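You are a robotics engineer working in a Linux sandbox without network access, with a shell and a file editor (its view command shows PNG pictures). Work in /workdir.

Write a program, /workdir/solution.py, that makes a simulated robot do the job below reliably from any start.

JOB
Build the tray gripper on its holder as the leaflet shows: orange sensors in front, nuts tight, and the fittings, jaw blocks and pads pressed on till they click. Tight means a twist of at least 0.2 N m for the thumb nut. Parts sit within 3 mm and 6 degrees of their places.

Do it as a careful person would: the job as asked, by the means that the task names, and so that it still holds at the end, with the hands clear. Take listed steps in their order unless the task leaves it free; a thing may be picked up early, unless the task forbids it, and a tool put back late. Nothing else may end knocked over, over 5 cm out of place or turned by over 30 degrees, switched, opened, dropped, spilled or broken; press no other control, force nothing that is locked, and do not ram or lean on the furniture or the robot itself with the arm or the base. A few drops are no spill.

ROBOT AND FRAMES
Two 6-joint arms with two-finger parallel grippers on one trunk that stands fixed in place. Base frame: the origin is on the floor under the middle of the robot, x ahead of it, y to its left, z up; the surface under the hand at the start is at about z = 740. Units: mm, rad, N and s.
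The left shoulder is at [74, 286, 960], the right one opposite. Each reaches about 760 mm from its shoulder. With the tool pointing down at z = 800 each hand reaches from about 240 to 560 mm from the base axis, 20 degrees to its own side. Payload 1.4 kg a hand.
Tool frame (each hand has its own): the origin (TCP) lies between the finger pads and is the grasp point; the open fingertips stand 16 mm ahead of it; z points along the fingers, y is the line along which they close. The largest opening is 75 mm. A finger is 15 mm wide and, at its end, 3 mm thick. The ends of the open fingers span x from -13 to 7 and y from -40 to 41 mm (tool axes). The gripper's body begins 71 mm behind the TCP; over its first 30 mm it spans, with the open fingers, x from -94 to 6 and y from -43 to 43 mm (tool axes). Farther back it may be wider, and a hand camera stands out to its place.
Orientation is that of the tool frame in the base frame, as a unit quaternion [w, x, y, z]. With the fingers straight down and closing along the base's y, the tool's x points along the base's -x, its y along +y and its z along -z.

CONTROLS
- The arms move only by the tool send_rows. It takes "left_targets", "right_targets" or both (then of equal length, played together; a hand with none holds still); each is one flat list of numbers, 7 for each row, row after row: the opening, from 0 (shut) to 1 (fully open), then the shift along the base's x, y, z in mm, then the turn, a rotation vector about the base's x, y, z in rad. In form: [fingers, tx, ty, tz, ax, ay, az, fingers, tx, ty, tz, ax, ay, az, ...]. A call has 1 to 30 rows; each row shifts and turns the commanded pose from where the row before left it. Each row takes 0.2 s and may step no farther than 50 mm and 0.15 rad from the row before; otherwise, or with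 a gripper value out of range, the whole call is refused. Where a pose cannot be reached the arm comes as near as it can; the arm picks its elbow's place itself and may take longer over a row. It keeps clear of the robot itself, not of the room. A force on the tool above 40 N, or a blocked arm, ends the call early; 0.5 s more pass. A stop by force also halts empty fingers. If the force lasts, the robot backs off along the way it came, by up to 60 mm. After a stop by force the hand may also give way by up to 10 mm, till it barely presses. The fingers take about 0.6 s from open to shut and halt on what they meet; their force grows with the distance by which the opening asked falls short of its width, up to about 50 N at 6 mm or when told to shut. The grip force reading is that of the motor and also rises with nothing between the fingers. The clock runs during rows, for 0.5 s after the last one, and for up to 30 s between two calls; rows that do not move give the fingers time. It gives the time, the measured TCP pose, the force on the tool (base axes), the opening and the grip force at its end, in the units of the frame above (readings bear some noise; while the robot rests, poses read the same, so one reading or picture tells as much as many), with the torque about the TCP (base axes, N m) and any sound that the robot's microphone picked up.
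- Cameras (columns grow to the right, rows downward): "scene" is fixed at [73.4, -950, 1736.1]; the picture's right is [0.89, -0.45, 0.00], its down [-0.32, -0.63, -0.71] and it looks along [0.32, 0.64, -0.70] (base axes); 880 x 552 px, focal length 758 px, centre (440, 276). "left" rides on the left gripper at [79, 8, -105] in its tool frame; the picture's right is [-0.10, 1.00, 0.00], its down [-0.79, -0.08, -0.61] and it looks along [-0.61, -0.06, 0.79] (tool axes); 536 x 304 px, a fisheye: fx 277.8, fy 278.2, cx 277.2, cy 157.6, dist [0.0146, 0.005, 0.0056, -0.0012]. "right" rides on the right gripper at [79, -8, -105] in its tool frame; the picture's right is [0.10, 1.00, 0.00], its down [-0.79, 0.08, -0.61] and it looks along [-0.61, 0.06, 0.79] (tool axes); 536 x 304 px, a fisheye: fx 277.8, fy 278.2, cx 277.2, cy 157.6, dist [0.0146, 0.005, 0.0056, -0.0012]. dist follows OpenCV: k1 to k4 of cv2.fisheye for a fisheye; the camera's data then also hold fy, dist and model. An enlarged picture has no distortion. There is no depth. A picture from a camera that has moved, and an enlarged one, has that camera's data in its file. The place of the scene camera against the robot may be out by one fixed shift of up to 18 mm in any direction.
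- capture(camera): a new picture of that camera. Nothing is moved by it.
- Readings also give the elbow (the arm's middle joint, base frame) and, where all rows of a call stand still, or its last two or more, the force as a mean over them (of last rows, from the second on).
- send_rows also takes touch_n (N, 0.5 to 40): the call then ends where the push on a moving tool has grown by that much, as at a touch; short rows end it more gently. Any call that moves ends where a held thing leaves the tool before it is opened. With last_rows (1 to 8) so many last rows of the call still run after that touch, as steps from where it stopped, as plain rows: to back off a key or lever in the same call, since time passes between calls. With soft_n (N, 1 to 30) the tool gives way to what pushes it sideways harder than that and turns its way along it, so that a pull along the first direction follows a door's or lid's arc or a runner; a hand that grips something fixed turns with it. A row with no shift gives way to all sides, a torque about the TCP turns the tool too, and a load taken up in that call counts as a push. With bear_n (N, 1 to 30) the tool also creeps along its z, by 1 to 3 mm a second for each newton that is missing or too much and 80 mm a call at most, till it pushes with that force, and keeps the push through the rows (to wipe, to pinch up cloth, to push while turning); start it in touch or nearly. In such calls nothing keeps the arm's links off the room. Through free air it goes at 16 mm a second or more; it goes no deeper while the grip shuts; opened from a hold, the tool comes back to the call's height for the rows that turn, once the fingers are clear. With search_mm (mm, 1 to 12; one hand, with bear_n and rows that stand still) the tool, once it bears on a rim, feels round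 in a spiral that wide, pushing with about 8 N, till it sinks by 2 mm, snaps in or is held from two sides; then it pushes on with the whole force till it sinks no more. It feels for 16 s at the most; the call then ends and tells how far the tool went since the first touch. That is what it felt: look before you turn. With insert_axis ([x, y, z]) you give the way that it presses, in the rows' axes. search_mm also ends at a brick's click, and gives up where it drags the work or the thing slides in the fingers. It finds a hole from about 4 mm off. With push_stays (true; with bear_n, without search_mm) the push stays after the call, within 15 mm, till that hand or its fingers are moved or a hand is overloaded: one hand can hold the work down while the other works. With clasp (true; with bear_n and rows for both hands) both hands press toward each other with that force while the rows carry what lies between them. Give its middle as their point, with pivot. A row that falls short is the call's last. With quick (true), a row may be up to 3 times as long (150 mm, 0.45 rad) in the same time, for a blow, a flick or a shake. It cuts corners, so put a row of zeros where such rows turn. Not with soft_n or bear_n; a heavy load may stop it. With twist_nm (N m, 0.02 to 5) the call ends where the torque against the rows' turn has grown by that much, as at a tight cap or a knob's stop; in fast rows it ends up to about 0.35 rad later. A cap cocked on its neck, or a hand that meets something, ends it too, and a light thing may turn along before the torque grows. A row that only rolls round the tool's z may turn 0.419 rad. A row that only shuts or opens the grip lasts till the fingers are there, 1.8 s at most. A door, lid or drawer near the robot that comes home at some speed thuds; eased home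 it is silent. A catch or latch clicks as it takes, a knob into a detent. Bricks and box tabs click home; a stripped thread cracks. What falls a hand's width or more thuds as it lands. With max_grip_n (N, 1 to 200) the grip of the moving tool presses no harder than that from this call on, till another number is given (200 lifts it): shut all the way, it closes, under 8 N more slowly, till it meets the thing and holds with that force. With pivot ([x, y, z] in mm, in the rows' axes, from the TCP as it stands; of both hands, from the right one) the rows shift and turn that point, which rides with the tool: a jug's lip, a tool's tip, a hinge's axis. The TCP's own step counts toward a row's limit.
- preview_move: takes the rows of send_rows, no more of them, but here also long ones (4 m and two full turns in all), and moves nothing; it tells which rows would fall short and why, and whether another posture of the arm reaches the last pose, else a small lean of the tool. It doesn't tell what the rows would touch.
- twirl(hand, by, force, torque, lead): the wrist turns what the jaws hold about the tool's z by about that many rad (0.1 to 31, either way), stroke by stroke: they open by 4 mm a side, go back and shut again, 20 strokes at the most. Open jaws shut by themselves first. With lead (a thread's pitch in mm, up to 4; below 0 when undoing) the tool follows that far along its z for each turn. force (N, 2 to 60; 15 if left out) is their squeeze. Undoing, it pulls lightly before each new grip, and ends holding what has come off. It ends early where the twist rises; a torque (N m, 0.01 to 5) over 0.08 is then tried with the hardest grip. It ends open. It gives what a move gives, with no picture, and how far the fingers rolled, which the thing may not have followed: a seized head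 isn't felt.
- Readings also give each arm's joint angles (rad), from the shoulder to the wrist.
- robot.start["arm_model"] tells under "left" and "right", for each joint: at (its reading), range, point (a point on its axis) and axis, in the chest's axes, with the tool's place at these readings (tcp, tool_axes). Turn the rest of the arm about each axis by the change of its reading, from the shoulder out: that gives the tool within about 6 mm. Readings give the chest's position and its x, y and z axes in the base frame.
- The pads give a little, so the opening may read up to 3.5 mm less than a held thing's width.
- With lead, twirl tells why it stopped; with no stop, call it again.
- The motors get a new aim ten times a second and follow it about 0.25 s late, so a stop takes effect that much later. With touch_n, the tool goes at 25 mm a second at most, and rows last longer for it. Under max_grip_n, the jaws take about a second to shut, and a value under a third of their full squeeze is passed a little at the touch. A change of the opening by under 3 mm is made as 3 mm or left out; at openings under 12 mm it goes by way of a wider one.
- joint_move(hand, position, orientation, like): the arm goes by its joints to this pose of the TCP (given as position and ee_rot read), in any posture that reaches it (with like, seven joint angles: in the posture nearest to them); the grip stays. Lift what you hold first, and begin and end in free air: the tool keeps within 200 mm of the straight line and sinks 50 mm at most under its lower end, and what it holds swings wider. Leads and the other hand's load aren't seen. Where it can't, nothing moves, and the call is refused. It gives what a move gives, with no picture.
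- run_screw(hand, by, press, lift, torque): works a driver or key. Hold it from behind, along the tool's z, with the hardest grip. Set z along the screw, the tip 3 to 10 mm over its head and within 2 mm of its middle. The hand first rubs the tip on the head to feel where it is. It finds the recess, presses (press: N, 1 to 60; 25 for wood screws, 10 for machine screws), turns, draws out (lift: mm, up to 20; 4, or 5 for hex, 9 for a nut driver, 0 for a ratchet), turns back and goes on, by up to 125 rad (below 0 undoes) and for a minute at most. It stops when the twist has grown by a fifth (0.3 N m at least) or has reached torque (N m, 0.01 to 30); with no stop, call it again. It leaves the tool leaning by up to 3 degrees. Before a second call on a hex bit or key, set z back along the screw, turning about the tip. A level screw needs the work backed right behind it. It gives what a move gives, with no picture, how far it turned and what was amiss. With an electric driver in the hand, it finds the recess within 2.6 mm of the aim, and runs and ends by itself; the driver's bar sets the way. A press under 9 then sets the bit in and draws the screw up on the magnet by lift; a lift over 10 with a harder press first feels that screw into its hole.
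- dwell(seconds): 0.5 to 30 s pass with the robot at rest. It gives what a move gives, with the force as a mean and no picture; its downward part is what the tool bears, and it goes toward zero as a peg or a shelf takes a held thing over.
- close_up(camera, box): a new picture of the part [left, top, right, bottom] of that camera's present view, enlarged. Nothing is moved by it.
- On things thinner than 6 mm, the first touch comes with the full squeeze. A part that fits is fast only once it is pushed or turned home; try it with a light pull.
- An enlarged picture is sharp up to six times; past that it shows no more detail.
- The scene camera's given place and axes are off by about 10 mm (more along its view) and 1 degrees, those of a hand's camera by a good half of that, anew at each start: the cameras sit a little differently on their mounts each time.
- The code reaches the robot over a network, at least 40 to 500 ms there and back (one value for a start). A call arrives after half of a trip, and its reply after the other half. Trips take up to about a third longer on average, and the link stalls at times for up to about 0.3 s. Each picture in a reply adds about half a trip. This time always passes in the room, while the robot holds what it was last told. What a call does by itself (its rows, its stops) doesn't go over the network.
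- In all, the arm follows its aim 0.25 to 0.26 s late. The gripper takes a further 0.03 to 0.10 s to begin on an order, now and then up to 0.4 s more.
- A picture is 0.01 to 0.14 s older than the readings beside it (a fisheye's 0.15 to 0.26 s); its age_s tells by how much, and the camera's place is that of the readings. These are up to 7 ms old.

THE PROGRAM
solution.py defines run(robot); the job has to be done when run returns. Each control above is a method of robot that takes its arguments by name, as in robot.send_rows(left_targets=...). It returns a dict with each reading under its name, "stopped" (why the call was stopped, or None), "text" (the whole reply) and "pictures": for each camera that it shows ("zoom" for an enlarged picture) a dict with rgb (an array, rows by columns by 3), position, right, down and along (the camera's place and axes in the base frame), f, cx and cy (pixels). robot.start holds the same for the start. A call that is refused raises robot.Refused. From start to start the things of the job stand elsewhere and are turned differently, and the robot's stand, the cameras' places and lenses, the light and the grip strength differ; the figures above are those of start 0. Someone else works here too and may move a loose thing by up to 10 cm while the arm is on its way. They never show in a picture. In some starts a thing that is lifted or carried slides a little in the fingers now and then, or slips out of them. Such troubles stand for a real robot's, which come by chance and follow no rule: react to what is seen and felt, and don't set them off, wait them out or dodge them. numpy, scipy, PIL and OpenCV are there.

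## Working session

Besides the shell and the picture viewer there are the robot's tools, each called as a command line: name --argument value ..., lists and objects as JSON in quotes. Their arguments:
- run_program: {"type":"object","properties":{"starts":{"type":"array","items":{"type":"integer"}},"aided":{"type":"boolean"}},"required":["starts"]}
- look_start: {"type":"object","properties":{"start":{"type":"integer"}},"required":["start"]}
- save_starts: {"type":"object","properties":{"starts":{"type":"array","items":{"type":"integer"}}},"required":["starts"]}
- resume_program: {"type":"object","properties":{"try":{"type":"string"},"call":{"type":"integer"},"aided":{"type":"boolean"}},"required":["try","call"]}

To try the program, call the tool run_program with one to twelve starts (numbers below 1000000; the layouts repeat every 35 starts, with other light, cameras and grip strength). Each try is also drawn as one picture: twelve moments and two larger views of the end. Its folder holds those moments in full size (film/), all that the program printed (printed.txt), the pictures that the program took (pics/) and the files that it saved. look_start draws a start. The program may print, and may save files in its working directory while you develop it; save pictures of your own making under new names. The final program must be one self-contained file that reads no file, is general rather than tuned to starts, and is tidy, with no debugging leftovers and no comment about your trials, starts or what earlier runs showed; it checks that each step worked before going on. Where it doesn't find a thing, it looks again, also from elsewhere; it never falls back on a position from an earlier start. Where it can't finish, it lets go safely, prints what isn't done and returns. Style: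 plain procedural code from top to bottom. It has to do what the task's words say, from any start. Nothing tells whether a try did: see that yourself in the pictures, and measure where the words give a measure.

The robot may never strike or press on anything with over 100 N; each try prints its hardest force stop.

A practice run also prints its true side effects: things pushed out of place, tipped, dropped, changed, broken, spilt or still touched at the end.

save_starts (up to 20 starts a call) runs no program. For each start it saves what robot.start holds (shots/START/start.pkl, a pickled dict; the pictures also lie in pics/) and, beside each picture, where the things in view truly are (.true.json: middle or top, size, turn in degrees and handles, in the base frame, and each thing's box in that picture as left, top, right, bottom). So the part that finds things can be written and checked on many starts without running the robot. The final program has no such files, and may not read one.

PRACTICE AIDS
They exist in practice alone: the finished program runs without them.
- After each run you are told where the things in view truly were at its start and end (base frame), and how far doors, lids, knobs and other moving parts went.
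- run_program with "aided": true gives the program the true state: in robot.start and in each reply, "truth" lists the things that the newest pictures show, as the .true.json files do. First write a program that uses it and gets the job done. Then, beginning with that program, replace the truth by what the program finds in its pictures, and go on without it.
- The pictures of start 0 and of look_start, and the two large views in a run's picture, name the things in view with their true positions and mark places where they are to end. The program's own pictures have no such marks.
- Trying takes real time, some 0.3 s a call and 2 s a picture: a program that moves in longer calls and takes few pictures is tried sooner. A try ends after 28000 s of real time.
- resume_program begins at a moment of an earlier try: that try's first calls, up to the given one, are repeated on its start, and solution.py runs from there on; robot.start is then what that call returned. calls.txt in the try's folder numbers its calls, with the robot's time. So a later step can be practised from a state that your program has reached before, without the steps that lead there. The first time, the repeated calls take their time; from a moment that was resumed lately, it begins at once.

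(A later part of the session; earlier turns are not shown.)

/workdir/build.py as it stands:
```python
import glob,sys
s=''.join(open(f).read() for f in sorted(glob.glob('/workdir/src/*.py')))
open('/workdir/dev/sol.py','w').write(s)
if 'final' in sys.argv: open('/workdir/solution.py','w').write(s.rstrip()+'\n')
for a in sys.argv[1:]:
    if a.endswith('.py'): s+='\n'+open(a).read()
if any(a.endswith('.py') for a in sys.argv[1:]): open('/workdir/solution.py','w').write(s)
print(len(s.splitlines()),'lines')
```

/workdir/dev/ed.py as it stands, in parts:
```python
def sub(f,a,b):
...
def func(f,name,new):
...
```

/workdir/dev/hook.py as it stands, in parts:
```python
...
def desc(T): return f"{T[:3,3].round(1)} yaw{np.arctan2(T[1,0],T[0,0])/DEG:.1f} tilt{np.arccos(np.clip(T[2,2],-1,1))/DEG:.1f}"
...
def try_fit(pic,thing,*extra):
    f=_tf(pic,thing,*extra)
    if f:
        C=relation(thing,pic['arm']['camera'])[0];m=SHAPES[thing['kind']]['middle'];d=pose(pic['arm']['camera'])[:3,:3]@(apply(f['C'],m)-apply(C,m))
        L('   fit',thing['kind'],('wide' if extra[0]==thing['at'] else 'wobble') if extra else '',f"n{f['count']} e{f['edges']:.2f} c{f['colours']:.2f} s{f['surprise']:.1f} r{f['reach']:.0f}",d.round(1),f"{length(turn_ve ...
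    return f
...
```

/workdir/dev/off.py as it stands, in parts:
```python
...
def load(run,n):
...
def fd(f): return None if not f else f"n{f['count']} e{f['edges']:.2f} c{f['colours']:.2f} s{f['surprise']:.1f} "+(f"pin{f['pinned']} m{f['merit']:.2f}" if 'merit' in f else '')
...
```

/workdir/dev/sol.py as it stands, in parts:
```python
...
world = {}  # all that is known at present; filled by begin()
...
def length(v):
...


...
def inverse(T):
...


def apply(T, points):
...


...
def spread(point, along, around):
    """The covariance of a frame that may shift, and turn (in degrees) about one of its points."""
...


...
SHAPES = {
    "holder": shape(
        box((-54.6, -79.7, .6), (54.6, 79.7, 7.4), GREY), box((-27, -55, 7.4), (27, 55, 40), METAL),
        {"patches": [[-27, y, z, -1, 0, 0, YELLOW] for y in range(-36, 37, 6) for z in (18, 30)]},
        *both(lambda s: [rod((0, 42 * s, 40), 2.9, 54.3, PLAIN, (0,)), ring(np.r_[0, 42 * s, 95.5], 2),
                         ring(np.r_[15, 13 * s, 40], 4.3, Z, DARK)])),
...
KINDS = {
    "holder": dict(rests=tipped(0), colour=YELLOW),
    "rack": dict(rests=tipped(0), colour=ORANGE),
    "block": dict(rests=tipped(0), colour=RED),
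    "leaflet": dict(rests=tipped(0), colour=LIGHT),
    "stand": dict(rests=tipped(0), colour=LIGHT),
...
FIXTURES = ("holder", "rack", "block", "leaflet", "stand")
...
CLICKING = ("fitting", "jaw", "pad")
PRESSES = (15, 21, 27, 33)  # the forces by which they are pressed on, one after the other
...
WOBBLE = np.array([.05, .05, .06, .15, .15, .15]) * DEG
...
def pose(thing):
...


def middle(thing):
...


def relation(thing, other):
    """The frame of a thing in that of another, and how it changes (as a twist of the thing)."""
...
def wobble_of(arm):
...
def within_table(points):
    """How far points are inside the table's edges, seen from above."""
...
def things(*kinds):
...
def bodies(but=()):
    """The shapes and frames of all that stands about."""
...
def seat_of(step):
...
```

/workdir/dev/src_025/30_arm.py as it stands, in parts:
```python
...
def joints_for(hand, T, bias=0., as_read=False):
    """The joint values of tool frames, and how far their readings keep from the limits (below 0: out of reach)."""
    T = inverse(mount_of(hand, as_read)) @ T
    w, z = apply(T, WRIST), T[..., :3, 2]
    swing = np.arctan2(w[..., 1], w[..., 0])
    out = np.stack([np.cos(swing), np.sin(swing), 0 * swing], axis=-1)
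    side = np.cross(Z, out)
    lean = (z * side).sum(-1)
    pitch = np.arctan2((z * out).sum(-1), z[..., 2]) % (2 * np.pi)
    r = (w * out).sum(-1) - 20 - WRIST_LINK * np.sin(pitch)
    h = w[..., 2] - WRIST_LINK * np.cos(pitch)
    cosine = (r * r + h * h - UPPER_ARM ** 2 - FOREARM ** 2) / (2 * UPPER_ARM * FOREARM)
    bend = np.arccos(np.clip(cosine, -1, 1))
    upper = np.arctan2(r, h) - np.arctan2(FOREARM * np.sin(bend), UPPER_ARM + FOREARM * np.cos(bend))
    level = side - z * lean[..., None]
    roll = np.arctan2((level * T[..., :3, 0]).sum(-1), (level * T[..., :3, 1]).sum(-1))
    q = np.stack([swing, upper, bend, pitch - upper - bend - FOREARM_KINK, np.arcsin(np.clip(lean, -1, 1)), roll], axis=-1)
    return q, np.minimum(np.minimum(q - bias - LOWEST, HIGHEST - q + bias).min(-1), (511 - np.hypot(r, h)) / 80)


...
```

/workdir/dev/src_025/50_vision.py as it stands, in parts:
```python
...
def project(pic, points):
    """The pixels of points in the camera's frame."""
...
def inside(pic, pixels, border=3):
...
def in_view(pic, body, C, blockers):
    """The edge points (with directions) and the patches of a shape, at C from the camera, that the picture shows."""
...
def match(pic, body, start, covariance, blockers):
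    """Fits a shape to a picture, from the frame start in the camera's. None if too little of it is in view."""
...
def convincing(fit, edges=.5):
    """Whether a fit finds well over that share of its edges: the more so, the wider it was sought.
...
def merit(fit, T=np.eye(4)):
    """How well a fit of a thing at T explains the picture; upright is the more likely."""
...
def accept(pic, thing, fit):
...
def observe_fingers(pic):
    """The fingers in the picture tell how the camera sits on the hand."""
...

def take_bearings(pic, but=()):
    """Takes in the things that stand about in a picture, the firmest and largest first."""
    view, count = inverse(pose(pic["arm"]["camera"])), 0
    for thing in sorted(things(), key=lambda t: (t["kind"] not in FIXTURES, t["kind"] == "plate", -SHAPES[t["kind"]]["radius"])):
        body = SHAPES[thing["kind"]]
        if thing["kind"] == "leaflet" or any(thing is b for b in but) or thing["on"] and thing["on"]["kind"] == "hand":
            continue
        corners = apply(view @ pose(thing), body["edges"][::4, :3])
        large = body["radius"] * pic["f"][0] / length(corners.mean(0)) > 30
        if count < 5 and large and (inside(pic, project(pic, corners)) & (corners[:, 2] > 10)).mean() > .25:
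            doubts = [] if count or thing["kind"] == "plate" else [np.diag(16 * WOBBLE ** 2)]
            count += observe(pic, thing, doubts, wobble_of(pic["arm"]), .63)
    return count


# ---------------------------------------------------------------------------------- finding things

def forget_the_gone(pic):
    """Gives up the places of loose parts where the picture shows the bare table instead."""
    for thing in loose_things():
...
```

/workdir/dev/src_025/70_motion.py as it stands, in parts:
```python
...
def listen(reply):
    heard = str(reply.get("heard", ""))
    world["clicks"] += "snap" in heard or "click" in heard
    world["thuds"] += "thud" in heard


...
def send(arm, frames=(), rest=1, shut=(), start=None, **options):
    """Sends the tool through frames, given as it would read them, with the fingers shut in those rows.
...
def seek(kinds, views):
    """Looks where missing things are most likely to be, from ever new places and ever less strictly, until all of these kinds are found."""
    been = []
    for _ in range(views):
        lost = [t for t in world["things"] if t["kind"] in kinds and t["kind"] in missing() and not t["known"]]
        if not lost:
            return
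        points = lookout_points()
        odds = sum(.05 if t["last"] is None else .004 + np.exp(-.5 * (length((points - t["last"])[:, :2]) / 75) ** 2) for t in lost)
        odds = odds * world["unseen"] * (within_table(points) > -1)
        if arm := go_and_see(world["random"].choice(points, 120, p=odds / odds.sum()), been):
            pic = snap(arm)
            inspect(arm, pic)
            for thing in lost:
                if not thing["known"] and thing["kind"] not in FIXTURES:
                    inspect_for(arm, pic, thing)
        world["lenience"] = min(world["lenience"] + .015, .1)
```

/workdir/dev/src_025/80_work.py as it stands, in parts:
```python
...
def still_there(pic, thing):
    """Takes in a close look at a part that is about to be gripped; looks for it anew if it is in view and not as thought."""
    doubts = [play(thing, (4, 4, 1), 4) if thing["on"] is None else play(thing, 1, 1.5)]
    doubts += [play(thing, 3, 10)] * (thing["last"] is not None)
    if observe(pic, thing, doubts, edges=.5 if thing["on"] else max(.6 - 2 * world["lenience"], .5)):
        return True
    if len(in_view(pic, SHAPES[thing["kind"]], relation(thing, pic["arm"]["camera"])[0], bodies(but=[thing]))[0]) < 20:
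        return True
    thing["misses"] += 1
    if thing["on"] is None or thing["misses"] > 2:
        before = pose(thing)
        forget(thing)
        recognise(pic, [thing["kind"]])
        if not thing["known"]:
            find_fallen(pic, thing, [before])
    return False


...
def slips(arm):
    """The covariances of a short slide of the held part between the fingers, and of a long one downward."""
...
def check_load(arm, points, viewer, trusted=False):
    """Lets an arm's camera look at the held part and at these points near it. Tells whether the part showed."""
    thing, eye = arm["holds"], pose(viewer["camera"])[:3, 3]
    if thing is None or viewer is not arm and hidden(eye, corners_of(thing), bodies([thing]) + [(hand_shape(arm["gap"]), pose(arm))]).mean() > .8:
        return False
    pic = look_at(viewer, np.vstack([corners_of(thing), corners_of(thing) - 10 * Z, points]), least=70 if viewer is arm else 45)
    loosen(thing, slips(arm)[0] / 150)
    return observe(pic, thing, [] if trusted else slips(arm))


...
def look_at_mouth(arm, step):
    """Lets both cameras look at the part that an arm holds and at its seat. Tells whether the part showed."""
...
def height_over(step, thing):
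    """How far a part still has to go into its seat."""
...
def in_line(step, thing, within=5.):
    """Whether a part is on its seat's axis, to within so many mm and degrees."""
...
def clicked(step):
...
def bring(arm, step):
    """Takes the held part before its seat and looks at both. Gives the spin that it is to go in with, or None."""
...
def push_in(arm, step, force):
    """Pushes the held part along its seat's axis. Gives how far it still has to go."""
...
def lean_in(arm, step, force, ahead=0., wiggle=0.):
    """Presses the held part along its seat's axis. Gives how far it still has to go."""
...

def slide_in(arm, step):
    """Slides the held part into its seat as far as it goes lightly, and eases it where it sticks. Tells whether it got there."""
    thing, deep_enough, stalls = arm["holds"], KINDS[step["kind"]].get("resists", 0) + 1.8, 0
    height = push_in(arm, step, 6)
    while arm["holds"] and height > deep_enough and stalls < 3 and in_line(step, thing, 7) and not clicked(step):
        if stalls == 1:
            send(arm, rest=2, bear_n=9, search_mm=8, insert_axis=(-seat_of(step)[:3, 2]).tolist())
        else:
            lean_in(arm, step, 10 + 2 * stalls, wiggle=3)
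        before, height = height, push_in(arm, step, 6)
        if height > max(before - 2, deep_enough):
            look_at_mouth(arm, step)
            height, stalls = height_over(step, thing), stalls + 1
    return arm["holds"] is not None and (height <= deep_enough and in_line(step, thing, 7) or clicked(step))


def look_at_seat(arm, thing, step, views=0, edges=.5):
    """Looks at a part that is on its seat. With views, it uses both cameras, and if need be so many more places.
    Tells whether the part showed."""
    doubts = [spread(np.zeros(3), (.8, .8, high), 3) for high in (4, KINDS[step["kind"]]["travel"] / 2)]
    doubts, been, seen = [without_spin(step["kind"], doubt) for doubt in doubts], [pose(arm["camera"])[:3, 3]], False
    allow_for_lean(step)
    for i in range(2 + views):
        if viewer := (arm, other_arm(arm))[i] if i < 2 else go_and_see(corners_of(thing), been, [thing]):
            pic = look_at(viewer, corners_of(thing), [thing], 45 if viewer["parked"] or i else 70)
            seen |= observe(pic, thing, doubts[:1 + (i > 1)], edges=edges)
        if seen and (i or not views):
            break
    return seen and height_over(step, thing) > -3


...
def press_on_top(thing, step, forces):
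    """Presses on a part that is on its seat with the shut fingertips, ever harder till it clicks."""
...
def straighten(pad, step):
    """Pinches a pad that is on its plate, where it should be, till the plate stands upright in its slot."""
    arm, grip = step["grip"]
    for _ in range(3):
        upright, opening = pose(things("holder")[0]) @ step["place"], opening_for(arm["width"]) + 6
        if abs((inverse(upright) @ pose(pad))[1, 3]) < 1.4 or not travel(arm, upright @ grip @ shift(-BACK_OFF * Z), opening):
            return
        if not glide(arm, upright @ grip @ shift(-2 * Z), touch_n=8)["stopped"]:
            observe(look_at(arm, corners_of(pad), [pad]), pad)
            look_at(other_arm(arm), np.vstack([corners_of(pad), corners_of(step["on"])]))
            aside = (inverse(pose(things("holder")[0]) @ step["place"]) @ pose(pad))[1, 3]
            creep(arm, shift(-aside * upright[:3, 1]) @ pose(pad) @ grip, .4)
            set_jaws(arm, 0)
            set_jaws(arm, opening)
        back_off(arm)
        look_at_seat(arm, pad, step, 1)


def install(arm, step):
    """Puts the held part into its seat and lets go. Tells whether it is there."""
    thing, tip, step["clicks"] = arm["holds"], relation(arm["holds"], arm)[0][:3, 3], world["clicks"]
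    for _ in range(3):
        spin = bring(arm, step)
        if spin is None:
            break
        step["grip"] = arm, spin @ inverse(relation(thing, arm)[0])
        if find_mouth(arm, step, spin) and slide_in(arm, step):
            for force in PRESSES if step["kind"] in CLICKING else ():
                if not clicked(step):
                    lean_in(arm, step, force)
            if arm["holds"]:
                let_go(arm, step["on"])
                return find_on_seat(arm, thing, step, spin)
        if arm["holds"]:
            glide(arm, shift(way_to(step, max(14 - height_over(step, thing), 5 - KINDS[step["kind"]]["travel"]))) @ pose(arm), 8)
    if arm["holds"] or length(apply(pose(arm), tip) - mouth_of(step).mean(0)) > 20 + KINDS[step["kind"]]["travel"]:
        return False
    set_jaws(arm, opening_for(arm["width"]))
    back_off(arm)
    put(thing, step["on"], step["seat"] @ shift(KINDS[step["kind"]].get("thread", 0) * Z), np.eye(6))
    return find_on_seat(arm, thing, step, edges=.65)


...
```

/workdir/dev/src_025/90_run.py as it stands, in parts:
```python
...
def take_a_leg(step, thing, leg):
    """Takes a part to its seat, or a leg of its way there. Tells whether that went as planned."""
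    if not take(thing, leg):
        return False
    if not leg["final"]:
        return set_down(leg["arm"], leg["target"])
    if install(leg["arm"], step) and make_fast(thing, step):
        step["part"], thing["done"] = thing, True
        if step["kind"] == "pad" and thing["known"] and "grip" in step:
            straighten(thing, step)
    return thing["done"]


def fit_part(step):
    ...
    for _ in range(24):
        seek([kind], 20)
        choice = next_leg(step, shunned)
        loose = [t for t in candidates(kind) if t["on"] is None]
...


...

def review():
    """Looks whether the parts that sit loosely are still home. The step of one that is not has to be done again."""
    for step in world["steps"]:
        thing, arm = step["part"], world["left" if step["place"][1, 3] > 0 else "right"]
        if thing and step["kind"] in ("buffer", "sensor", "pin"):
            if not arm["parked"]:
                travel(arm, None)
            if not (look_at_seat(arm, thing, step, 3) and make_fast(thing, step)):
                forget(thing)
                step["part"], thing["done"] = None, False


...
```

```bash
cd /workdir; cat > /tmp/p48.py <<'E'
from ed import *
f='50_vision.py'
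func(f,'try_fit','''
def try_fit(pic, thing, doubt=0.):
    """Fits a thing where it is thought to be; doubt is a further covariance of all errors."""
    C, H = relation(thing, pic["arm"]["camera"])
    return match(pic, SHAPES[thing["kind"]], C, H @ (world["P"] + doubt) @ H.T, bodies(but=[thing]))
''')
func(f,'observe','''
def observe(pic, thing, changes=(), shaky=None, edges=.5):
    """Takes in what a picture shows of a thing, even if its place changed by one of these covariances,
    and the shaky arm is more off its estimate than is usual."""
    fit, taken = try_fit(pic, thing), 0.
    for change in changes:
        plausible = convincing(fit, edges) and fit["surprise"] < 14
        if plausible and fit["edges"] > .85:
            break
        doubt = np.zeros_like(world["P"])
        doubt[thing["at"], thing["at"]] = change
        if shaky:
            doubt[wobble_of(shaky), wobble_of(shaky)] = np.diag(16 * WOBBLE ** 2)
        other = try_fit(pic, thing, doubt)
        if convincing(other, edges) and (merit(other) - merit(fit)) / (2 + .04 * other["count"]) > (1 if plausible else -1):
            fit, taken = other, doubt
    if not convincing(fit, edges) or fit["surprise"] > 30:
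        return False
    world["P"] += taken
    accept(pic, thing, fit)
    return True
''')
func(f,'take_bearings','''
def take_bearings(pic, but=()):
    """Takes in the things that stand about in a picture: the firm ones first, and of those the ones that show best."""
    view, shown, count = inverse(pose(pic["arm"]["camera"])), [], 0
    for thing in things():
        body, C = SHAPES[thing["kind"]], view @ pose(thing)
        if thing["kind"] == "leaflet" or any(thing is b for b in but) or thing["on"] and thing["on"]["kind"] == "hand":
            continue
        corners = apply(C, body["edges"][::4, :3])
        large = body["radius"] * pic["f"][0] / length(corners.mean(0)) > 30
        if large and (inside(pic, project(pic, corners)) & (corners[:, 2] > 10)).mean() > .25:
            points = in_view(pic, body, C, bodies(but=[thing]))[0]
            firm = thing["kind"] in FIXTURES or thing["on"] is not None and thing["kind"] not in ("plate", "pad")
            shown += [(not firm, -len(points) * min(body["radius"], 50), thing)] * (len(points) > 24)
    for _, _, thing in sorted(shown, key=lambda entry: entry[:2]):
        if count < 5:
            count += observe(pic, thing, [0.] * (count == 0 and thing["kind"] != "plate"), pic["arm"], .63)
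    return count
''')
f='80_work.py'
sub(f,'''if observe(pic, thing, doubts, edges=.5 if''','''if observe(pic, thing, doubts, pic["arm"], .5 if''')
sub(f,'''    return observe(pic, thing, [] if trusted else slips(arm))''','''    return observe(pic, thing, [] if trusted else slips(arm), None if viewer is arm else arm)''')
sub(f,'''(.8, .8, high), 3) for high in (4, KINDS[step["kind"]]["travel"] / 2)]''','''(.35, .35, high), 3) for high in (4, KINDS[step["kind"]]["travel"] / 2)]''')
sub(f,'''doubts[:1 + (i > 1)], edges=edges)''','''doubts[:1 + (i > 1)], viewer, edges)''')
func(f,'slide_in','''
def slide_in(arm, step):
    """Slides the held part into its seat as far as it goes lightly, and eases it where it sticks; not by feeling round
    inside a jaw, which would lever that off. Tells whether it got there, or near enough to be pressed home."""
    thing, depth, stalls = arm["holds"], KINDS[step["kind"]]["travel"], 0
    height, deep_enough = push_in(arm, step, 6), KINDS[step["kind"]].get("resists", 0) + 1.8
    while arm["holds"] and height > deep_enough and stalls < 3 and in_line(step, thing, 7) and not clicked(step):
        if stalls == 1 and (step["under"] != "jaw" or height > depth - 4):
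            send(arm, rest=2, bear_n=9, search_mm=8, insert_axis=(-seat_of(step)[:3, 2]).tolist())
        else:
            lean_in(arm, step, 10 + 2 * stalls, wiggle=3)
        before, height = height, push_in(arm, step, 6)
        if height > max(before - 2, deep_enough):
            look_at_mouth(arm, step)
            height, stalls = height_over(step, thing), stalls + 1
    near_enough = max(deep_enough, min(depth / 2.5, 10))
    return arm["holds"] is not None and (height <= near_enough and in_line(step, thing, 7) or clicked(step))
''')
f='70_motion.py'
sub(f,'''    heard = str(reply.get("heard", ""))
    world["clicks"] += "snap" in heard or "click" in heard
''','''    """Counts the thuds, and the parts that have clicked home and not popped off again."""
    heard = str(reply.get("heard", ""))
    world["clicks"] += heard.count("snap") + heard.count("click") - heard.count("pop")
''')
sub(f,'''    """Looks where missing things are most likely to be, from ever new places and ever less strictly, until all of these kinds are found."""
    been = []
    for _ in range(views):''','''    """Looks where missing things are most likely to be, from ever new places, ever more widely and less strictly,
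    until all of these kinds are found."""
    been = []
    for view in range(views):''')
sub(f,'''        odds = odds * world["unseen"] * (within_table(points) > -1)
''','''        odds = (odds * world["unseen"]) ** (8 / (8 + view)) * (within_table(points) > -1)
        del been[:-12]
''')
f='90_run.py'
sub(f,'''        seek([kind], 20)
        choice''','''        seek([kind], 40)
        choice''')
sub(f,'''    """Looks whether the parts that sit loosely are still home. The step of one that is not has to be done again."""
    for step in world["steps"]:
        thing, arm = step["part"], world["left" if step["place"][1, 3] > 0 else "right"]
''','''    """Looks whether the parts that sit loosely are still home. The step of one that is not has to be done again.
    If a part was heard to pop off, presses on the pads, and through them on the jaws."""
    for step in world["steps"]:
        thing, arm = step["part"], world["left" if step["place"][1, 3] > 0 else "right"]
        if thing and thing["known"] and step["kind"] == "pad" and clicks_missing():
            step["clicks"] = world["clicks"]
            press_on_top(thing, step, PRESSES[1:])
            straighten(thing, step)
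''')
sub(f,'''def review():''','''def clicks_missing():
    return world["clicks"] < sum(step["kind"] in CLICKING for step in world["steps"] if step["part"])


def review():''')
sub(f,'''        if step["kind"] == "pad" and thing["known"] and "grip" in step:
''','''        if step["kind"] == "pad":
''')
sub('80_work.py','''    arm, grip = step["grip"]
    for _ in range(3):
''','''    arm, grip = step["grip"]
    for _ in range(3 if pad["known"] else 0):
''')
sub('80_work.py','''        spin = bring(arm, step)
        if spin is None:
            break
        step["grip"] = arm, spin @ inverse(relation(thing, arm)[0])
''','''        spin = bring(arm, step)
        if spin is None:
            break
        step["grip"] = arm, spin @ inverse(relation(thing, arm)[0])
''')
sub('80_work.py','''    thing, tip, step["clicks"] = arm["holds"], relation(arm["holds"], arm)[0][:3, 3], world["clicks"]
''','''    thing, grip = arm["holds"], inverse(relation(arm["holds"], arm)[0])
    tip = inverse(grip)[:3, 3]
    step.update(clicks=world["clicks"], grip=(arm, grip))
''')
sub('30_arm.py','''(511 - np.hypot(r, h)) / 80)''','''(509.5 - np.hypot(r, h)) / 25)''')
h='/workdir/dev/hook.py'
sub(h,'''('wide' if extra[0]==thing['at'] else 'wobble') if extra''','''('wide' if extra[0][thing['at']].any() else 'wobble') if extra''')
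E
cd dev; PYTHONPATH=. python3 /tmp/p48.py; cd ..; python3 build.py dev/hook.py; cd dev; cat > t9.py <<'E'
from off import *
import sol
_tf=sol.try_fit
def tf(pic,thing,*e):
    f=_tf(pic,thing,*e)
    if f:
        C=relation(thing,pic['arm']['camera'])[0];m=SHAPES[thing['kind']]['middle'];d=pose(pic['arm']['camera'])[:3,:3]@(apply(f['C'],m)-apply(C,m));print('  ',thing['kind'],len(e),fd(f),d.round(1))
    return f
sol.try_fit=tf
for run,n,k in (('025_start7',155,'jaw'),('025_start14',231,'jaw'),('025_start7',53,'head'),('025_start19',78,'adapter'),('025_start19',72,'adapter')):
    pic,rgb=load(run,n);print(run,n);t0=time.time()
    t=min(things(k),key=lambda t:length(middle(t)-pose(pic['arm'])[:3,3]));observe_fingers(pic);take_bearings(pic,[t])
    if k=='jaw': observe(pic,t,[spread(np.zeros(3),(.35,.35,4),3)],pic['arm']);print(desc(relation(t,t['on'])[0]))
    if k=='adapter': print(still_there(pic,t),desc(pose(t)))
    print('%.1fs'%(time.time()-t0))
E
python3 t9.py
```

```text
2789 lines
025_start7 155
   head 0 n42 e0.83 c0.88 s16.3  [-0.7 -3.   0.4]
   head 1 n42 e0.86 c0.88 s1.2  [-0.6 -3.   0.2]
   nut 0 n94 e0.19 c0.91 s4.2  [ 0.4  0.3 -1. ]
   fitting 0 n59 e0.20 c1.00 s11.8  [ 1.4  0.4 -1.8]
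   jaw 0 n136 e0.77 c1.00 s45.2  [ 0.9  2.4 -0.8]
   jaw 1 n136 e0.78 c1.00 s0.8  [ 0.8  2.5 -0.7]
[ 0.  75.  31.5] yaw-0.0 tilt0.2
0.3s
025_start14 231
   nut 0 n108 e0.85 c0.95 s0.4  [-0.2 -0.2  0.5]
   head 0 n34 e0.85 c1.00 s2.4  [-0.4  0.4  0. ]
   jaw 0 n136 e0.87 c1.00 s1.4  [ 0.6 -0.  -0.1]
[ 0.1 75.  32.1] yaw0.3 tilt0.3
0.2s
025_start7 53
0.1s
025_start19 78
   adapter 0 n128 e0.20 c0.82 s19.6  [-0.1  3.   2.3]
   adapter 1 n128 e0.41 c0.50 s3.2  [5.5 3.2 4.1]
   adapter 1 n32 e1.00 c0.83 s2.8  [6.1 2.8 5.5]
True [643.5  73.2 741.1] yaw-56.6 tilt0.2
0.2s
025_start19 72
   adapter 0 n149 e0.61 c0.60 s22.1  [1.1 2.1 3.5]
   adapter 1 n149 e0.46 c0.45 s4.6  [6.5 6.2 1.6]
   adapter 1 n149 e0.41 c0.57 s3.6  [5.1 5.5 2.1]
False [639.3  87.  743.4] yaw-40.5 tilt0.6
8.2s
```

```bash
cd /workdir/dev; (OMP_NUM_THREADS=1 timeout 560 sh -c 'python3 tl.py "range(0,20)" 0; python3 tl.py "range(0,20)" 2' > /tmp/a.txt 2>&1 &); OMP_NUM_THREADS=1 timeout 560 sh -c 'python3 tl.py "range(0,20)" 1;python3 tl.py "range(0,20)" 3' > /tmp/b.txt 2>&1; sleep 15; wc -l /tmp/a.txt /tmp/b.txt; cat /tmp/a.txt /tmp/b.txt | python3 -c "
import sys
for l in sys.stdin:
    for p in l.split(' | '):
        if 'NONE' in p or 'NUDGE' in p or 'sl2' in p or 'Error' in p: print(l[:18],p.split('legs')[-1][:200].strip())"
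```

```text
  40 /tmp/a.txt
  40 /tmp/b.txt
  80 total
4 0 [431. -50.] 14 22: pad r[7 w16 t27s0>t27s0 sl2 sk0,0 1s]
19 0 [531. 150.] 1 24: adapter NUDGE(l t43s20 [-37.  90.]->[-32.  40.   0.] pred[-34.  83.   0.] -46.0 tilt0.0>-74.4 tilt0.0 5s) l[12 w52 t36s0>t36s0] l[2 w52 t0s0>t0s0]
16 2 [481.  50.] 1 23: jaw NUDGE(l t50s17 [ -0. -72.]->[-20. -58.   0.] pred[-21. -52.   0.] 78.0 tilt90.0>70.8 tilt90.0 5s) r[27 w32 t48s12>t45s0 sl1 sk12,-15 2s] l[12 w32 t18s0>t90s90]
19 2 [531. 150.] 1 22: adapter NUDGE(l t50s17 [-14. -34.]->[-19. -27.   0.] pred[-18. -16.   0.] -37.3 tilt0.0>-38.1 tilt0.1 5s) l[17 w52 t45s0>t45s0 sl0.5 sk0,-15 1s] l[2 w52 t0s0>t0s0]
2 1 [481.   0.] 18 21: adapter NUDGE(l t45s0 [-52.   0.]->[-52.  14.   0.] pred[-18.  -8.   0.] -2.4 tilt0.0>-5.2 tilt0.1 7s) l[7 w52 t45s0>t45s0 sl0.5 sk0,15 0s]
5 1 [531. 100.] 48 pad NUDGE(r t36s22 [ -0. -72.]->[  9. -12.   0.] pred[ 21. -44.   0.] -72.7 tilt0.0>-77.0 tilt0.1 5s) NUDGE(r t43s20 [-37.  90.]->[2. 4. 0.] pred[ 1. 66.  0.] -77.0 tilt0.1>-72.0 tilt0.1 4s) NUDGE(r t
19 1 [531. 150.] 4 20: adapter NUDGE(l t50s17 [-37. -90.]->[ -8. -90.   0.] pred[-34. -83.   0.] 174.7 tilt0.0>174.1 tilt0.1 4s) NUDGE(l t45s0 [-16. -16.]->[ -1. -15.   0.] pred[ -2. -10.   0.] 174.1 tilt0.1>174.6 tilt
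16 3 [481.  50.] 1 jaw NUDGE(l t45s0 [  8. -20.]->[-6. -9.  0.] pred[ -2. -10.   0.] -128.8 tilt90.0>-127.2 tilt90.0 5s) r[32 w32 t45s12>t45s0 sl1 sk-12,-15 1s] l[12 w32 t18s0>t90s90]
19 3 [531. 150.] 1 24: adapter NUDGE(l t43s20 [-34.  14.]->[-38.  13.   0.] pred[-9.  8.  0.] -32.3 tilt0.0>-28.4 tilt0.1 4s) l[17 w52 t36s0>t36s0 sl1 sk0,-30 1s] l[2 w52 t0s0>t0s0]
```

```bash
cd /workdir; ls; wc -l src/*.py; ls runs | tail; tail -5 /tmp/b.txt | cut -c1-400
```

```text
build.py
cal
dev
falls
pics
runs
shots
snaps
solution.py
src
start0
surv
tmp
   105 src/10_frames.py
   211 src/20_shapes.py
   112 src/25_parts.py
    65 src/30_arm.py
   183 src/40_filter.py
   523 src/50_vision.py
   136 src/55_fallen.py
   436 src/60_plan.py
   288 src/70_motion.py
   473 src/80_work.py
   142 src/90_run.py
  2674 total
024_start16
024_start19
024_start4
024_start5
025_start1
025_start14
025_start19
025_start2
025_start6
025_start7
15 3 [431.   0.] 9s legs 22: 
16 3 [481.  50.] 16s legs 24: ASIDE jaw[108.  75.] r c46 sl1 w32 t54s0>t-36s0 [  95. -518.] 0s | jaw NUDGE(l t45s0 [  8. -20.]->[-6. -9.  0.] pred[ -2. -10.   0.] -128.8 tilt90.0>-127.2 tilt90.0 5s) r[32 w32 t45s12>t45s0 sl1 sk-12,-15 1s] l[12 w32 t18s0>t90s90] | pad r[17 w16 t45s0>t45s0 sl1 sk0,0 1s] l[2 w16 t18s0>t18s0]
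17 3 [481.  50.] 8s legs 22: jaw l[13 w24 t54s0>t54s0 sl0.5 sk0,-15 0s]
18 3 [431. 150.] 12s legs 24: jaw l[28 w32 t18s0>t18s0] l[20 w32 t-27s0>t63s0] l[4 w24 t-54s0>t36s0]
19 3 [531. 150.] 15s legs 24: adapter NUDGE(l t43s20 [-34.  14.]->[-38.  13.   0.] pred[-9.  8.  0.] -32.3 tilt0.0>-28.4 tilt0.1 4s) l[17 w52 t36s0>t36s0 sl1 sk0,-30 1s] l[2 w52 t0s0>t0s0] | pad r[14 w16 t29s12>t27s0 sl0.5 sk-12,0 1s] l[4 w16 t36s0>t36s0] | pad r[19 w16 t48s12>t45s0 sl1 sk12,-15 1s] l[3 w16 t18s0>t18s0]
```

```bash
cd /workdir; cp -r src dev/src_p48; python3 build.py dev/hook.py; wc -l solution.py; grep -n "^5 1" /tmp/b.txt | cut -c1-1500; grep -c NONE /tmp/b.txt; ls dev/KEEP; df -h /workdir | tail -1
```

```text
2789 lines
2789 solution.py
6:5 1 [531. 100.] 48s legs 20: jaw l[8 w24 t54s0>t54s0 sl0.5 sk0,-15 0s] | pad NUDGE(r t36s22 [ -0. -72.]->[  9. -12.   0.] pred[ 21. -44.   0.] -72.7 tilt0.0>-77.0 tilt0.1 5s) NUDGE(r t43s20 [-37.  90.]->[2. 4. 0.] pred[ 1. 66.  0.] -77.0 tilt0.1>-72.0 tilt0.1 4s) NUDGE(r t50s17 [ 0. 52.]->[-5. 48. -0.] pred[-15.  34.   0.] -72.0 tilt0.1>-68.1 tilt0.1 4s) NUDGE(r t36s22 [ -0. -72.]->[  8. -10.  -0.] pred[ 20. -39.   0.] -68.1 tilt0.1>-71.0 tilt0.0 5s) NUDGE(r t43s20 [ -0. -72.]->[  8. -10.   0.] pred[ 21. -42.   0.] -71.0 tilt0.0>-75.3 tilt0.1 4s) NUDGE(r t50s17 [-14. -34.]->[  7. -13.   0.] pred[  3. -21.   0.] -75.3 tilt0.1>-76.7 tilt0.1 4s) NUDGE(r t50s17 [-37.  90.]->[-30.  91.  -0.] pred[-34.  83.   0.] -76.7 tilt0.1>-72.6 tilt0.1 4s) NUDGE(r t43s20 [ -0. -72.]->[  8. -10.   0.] pred[ 21. -43.   0.] -72.6 tilt0.1>-77.3 tilt0.1 4s)
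0
dev/KEEP
/dev/vda        252G   11G   71G  14% /
```

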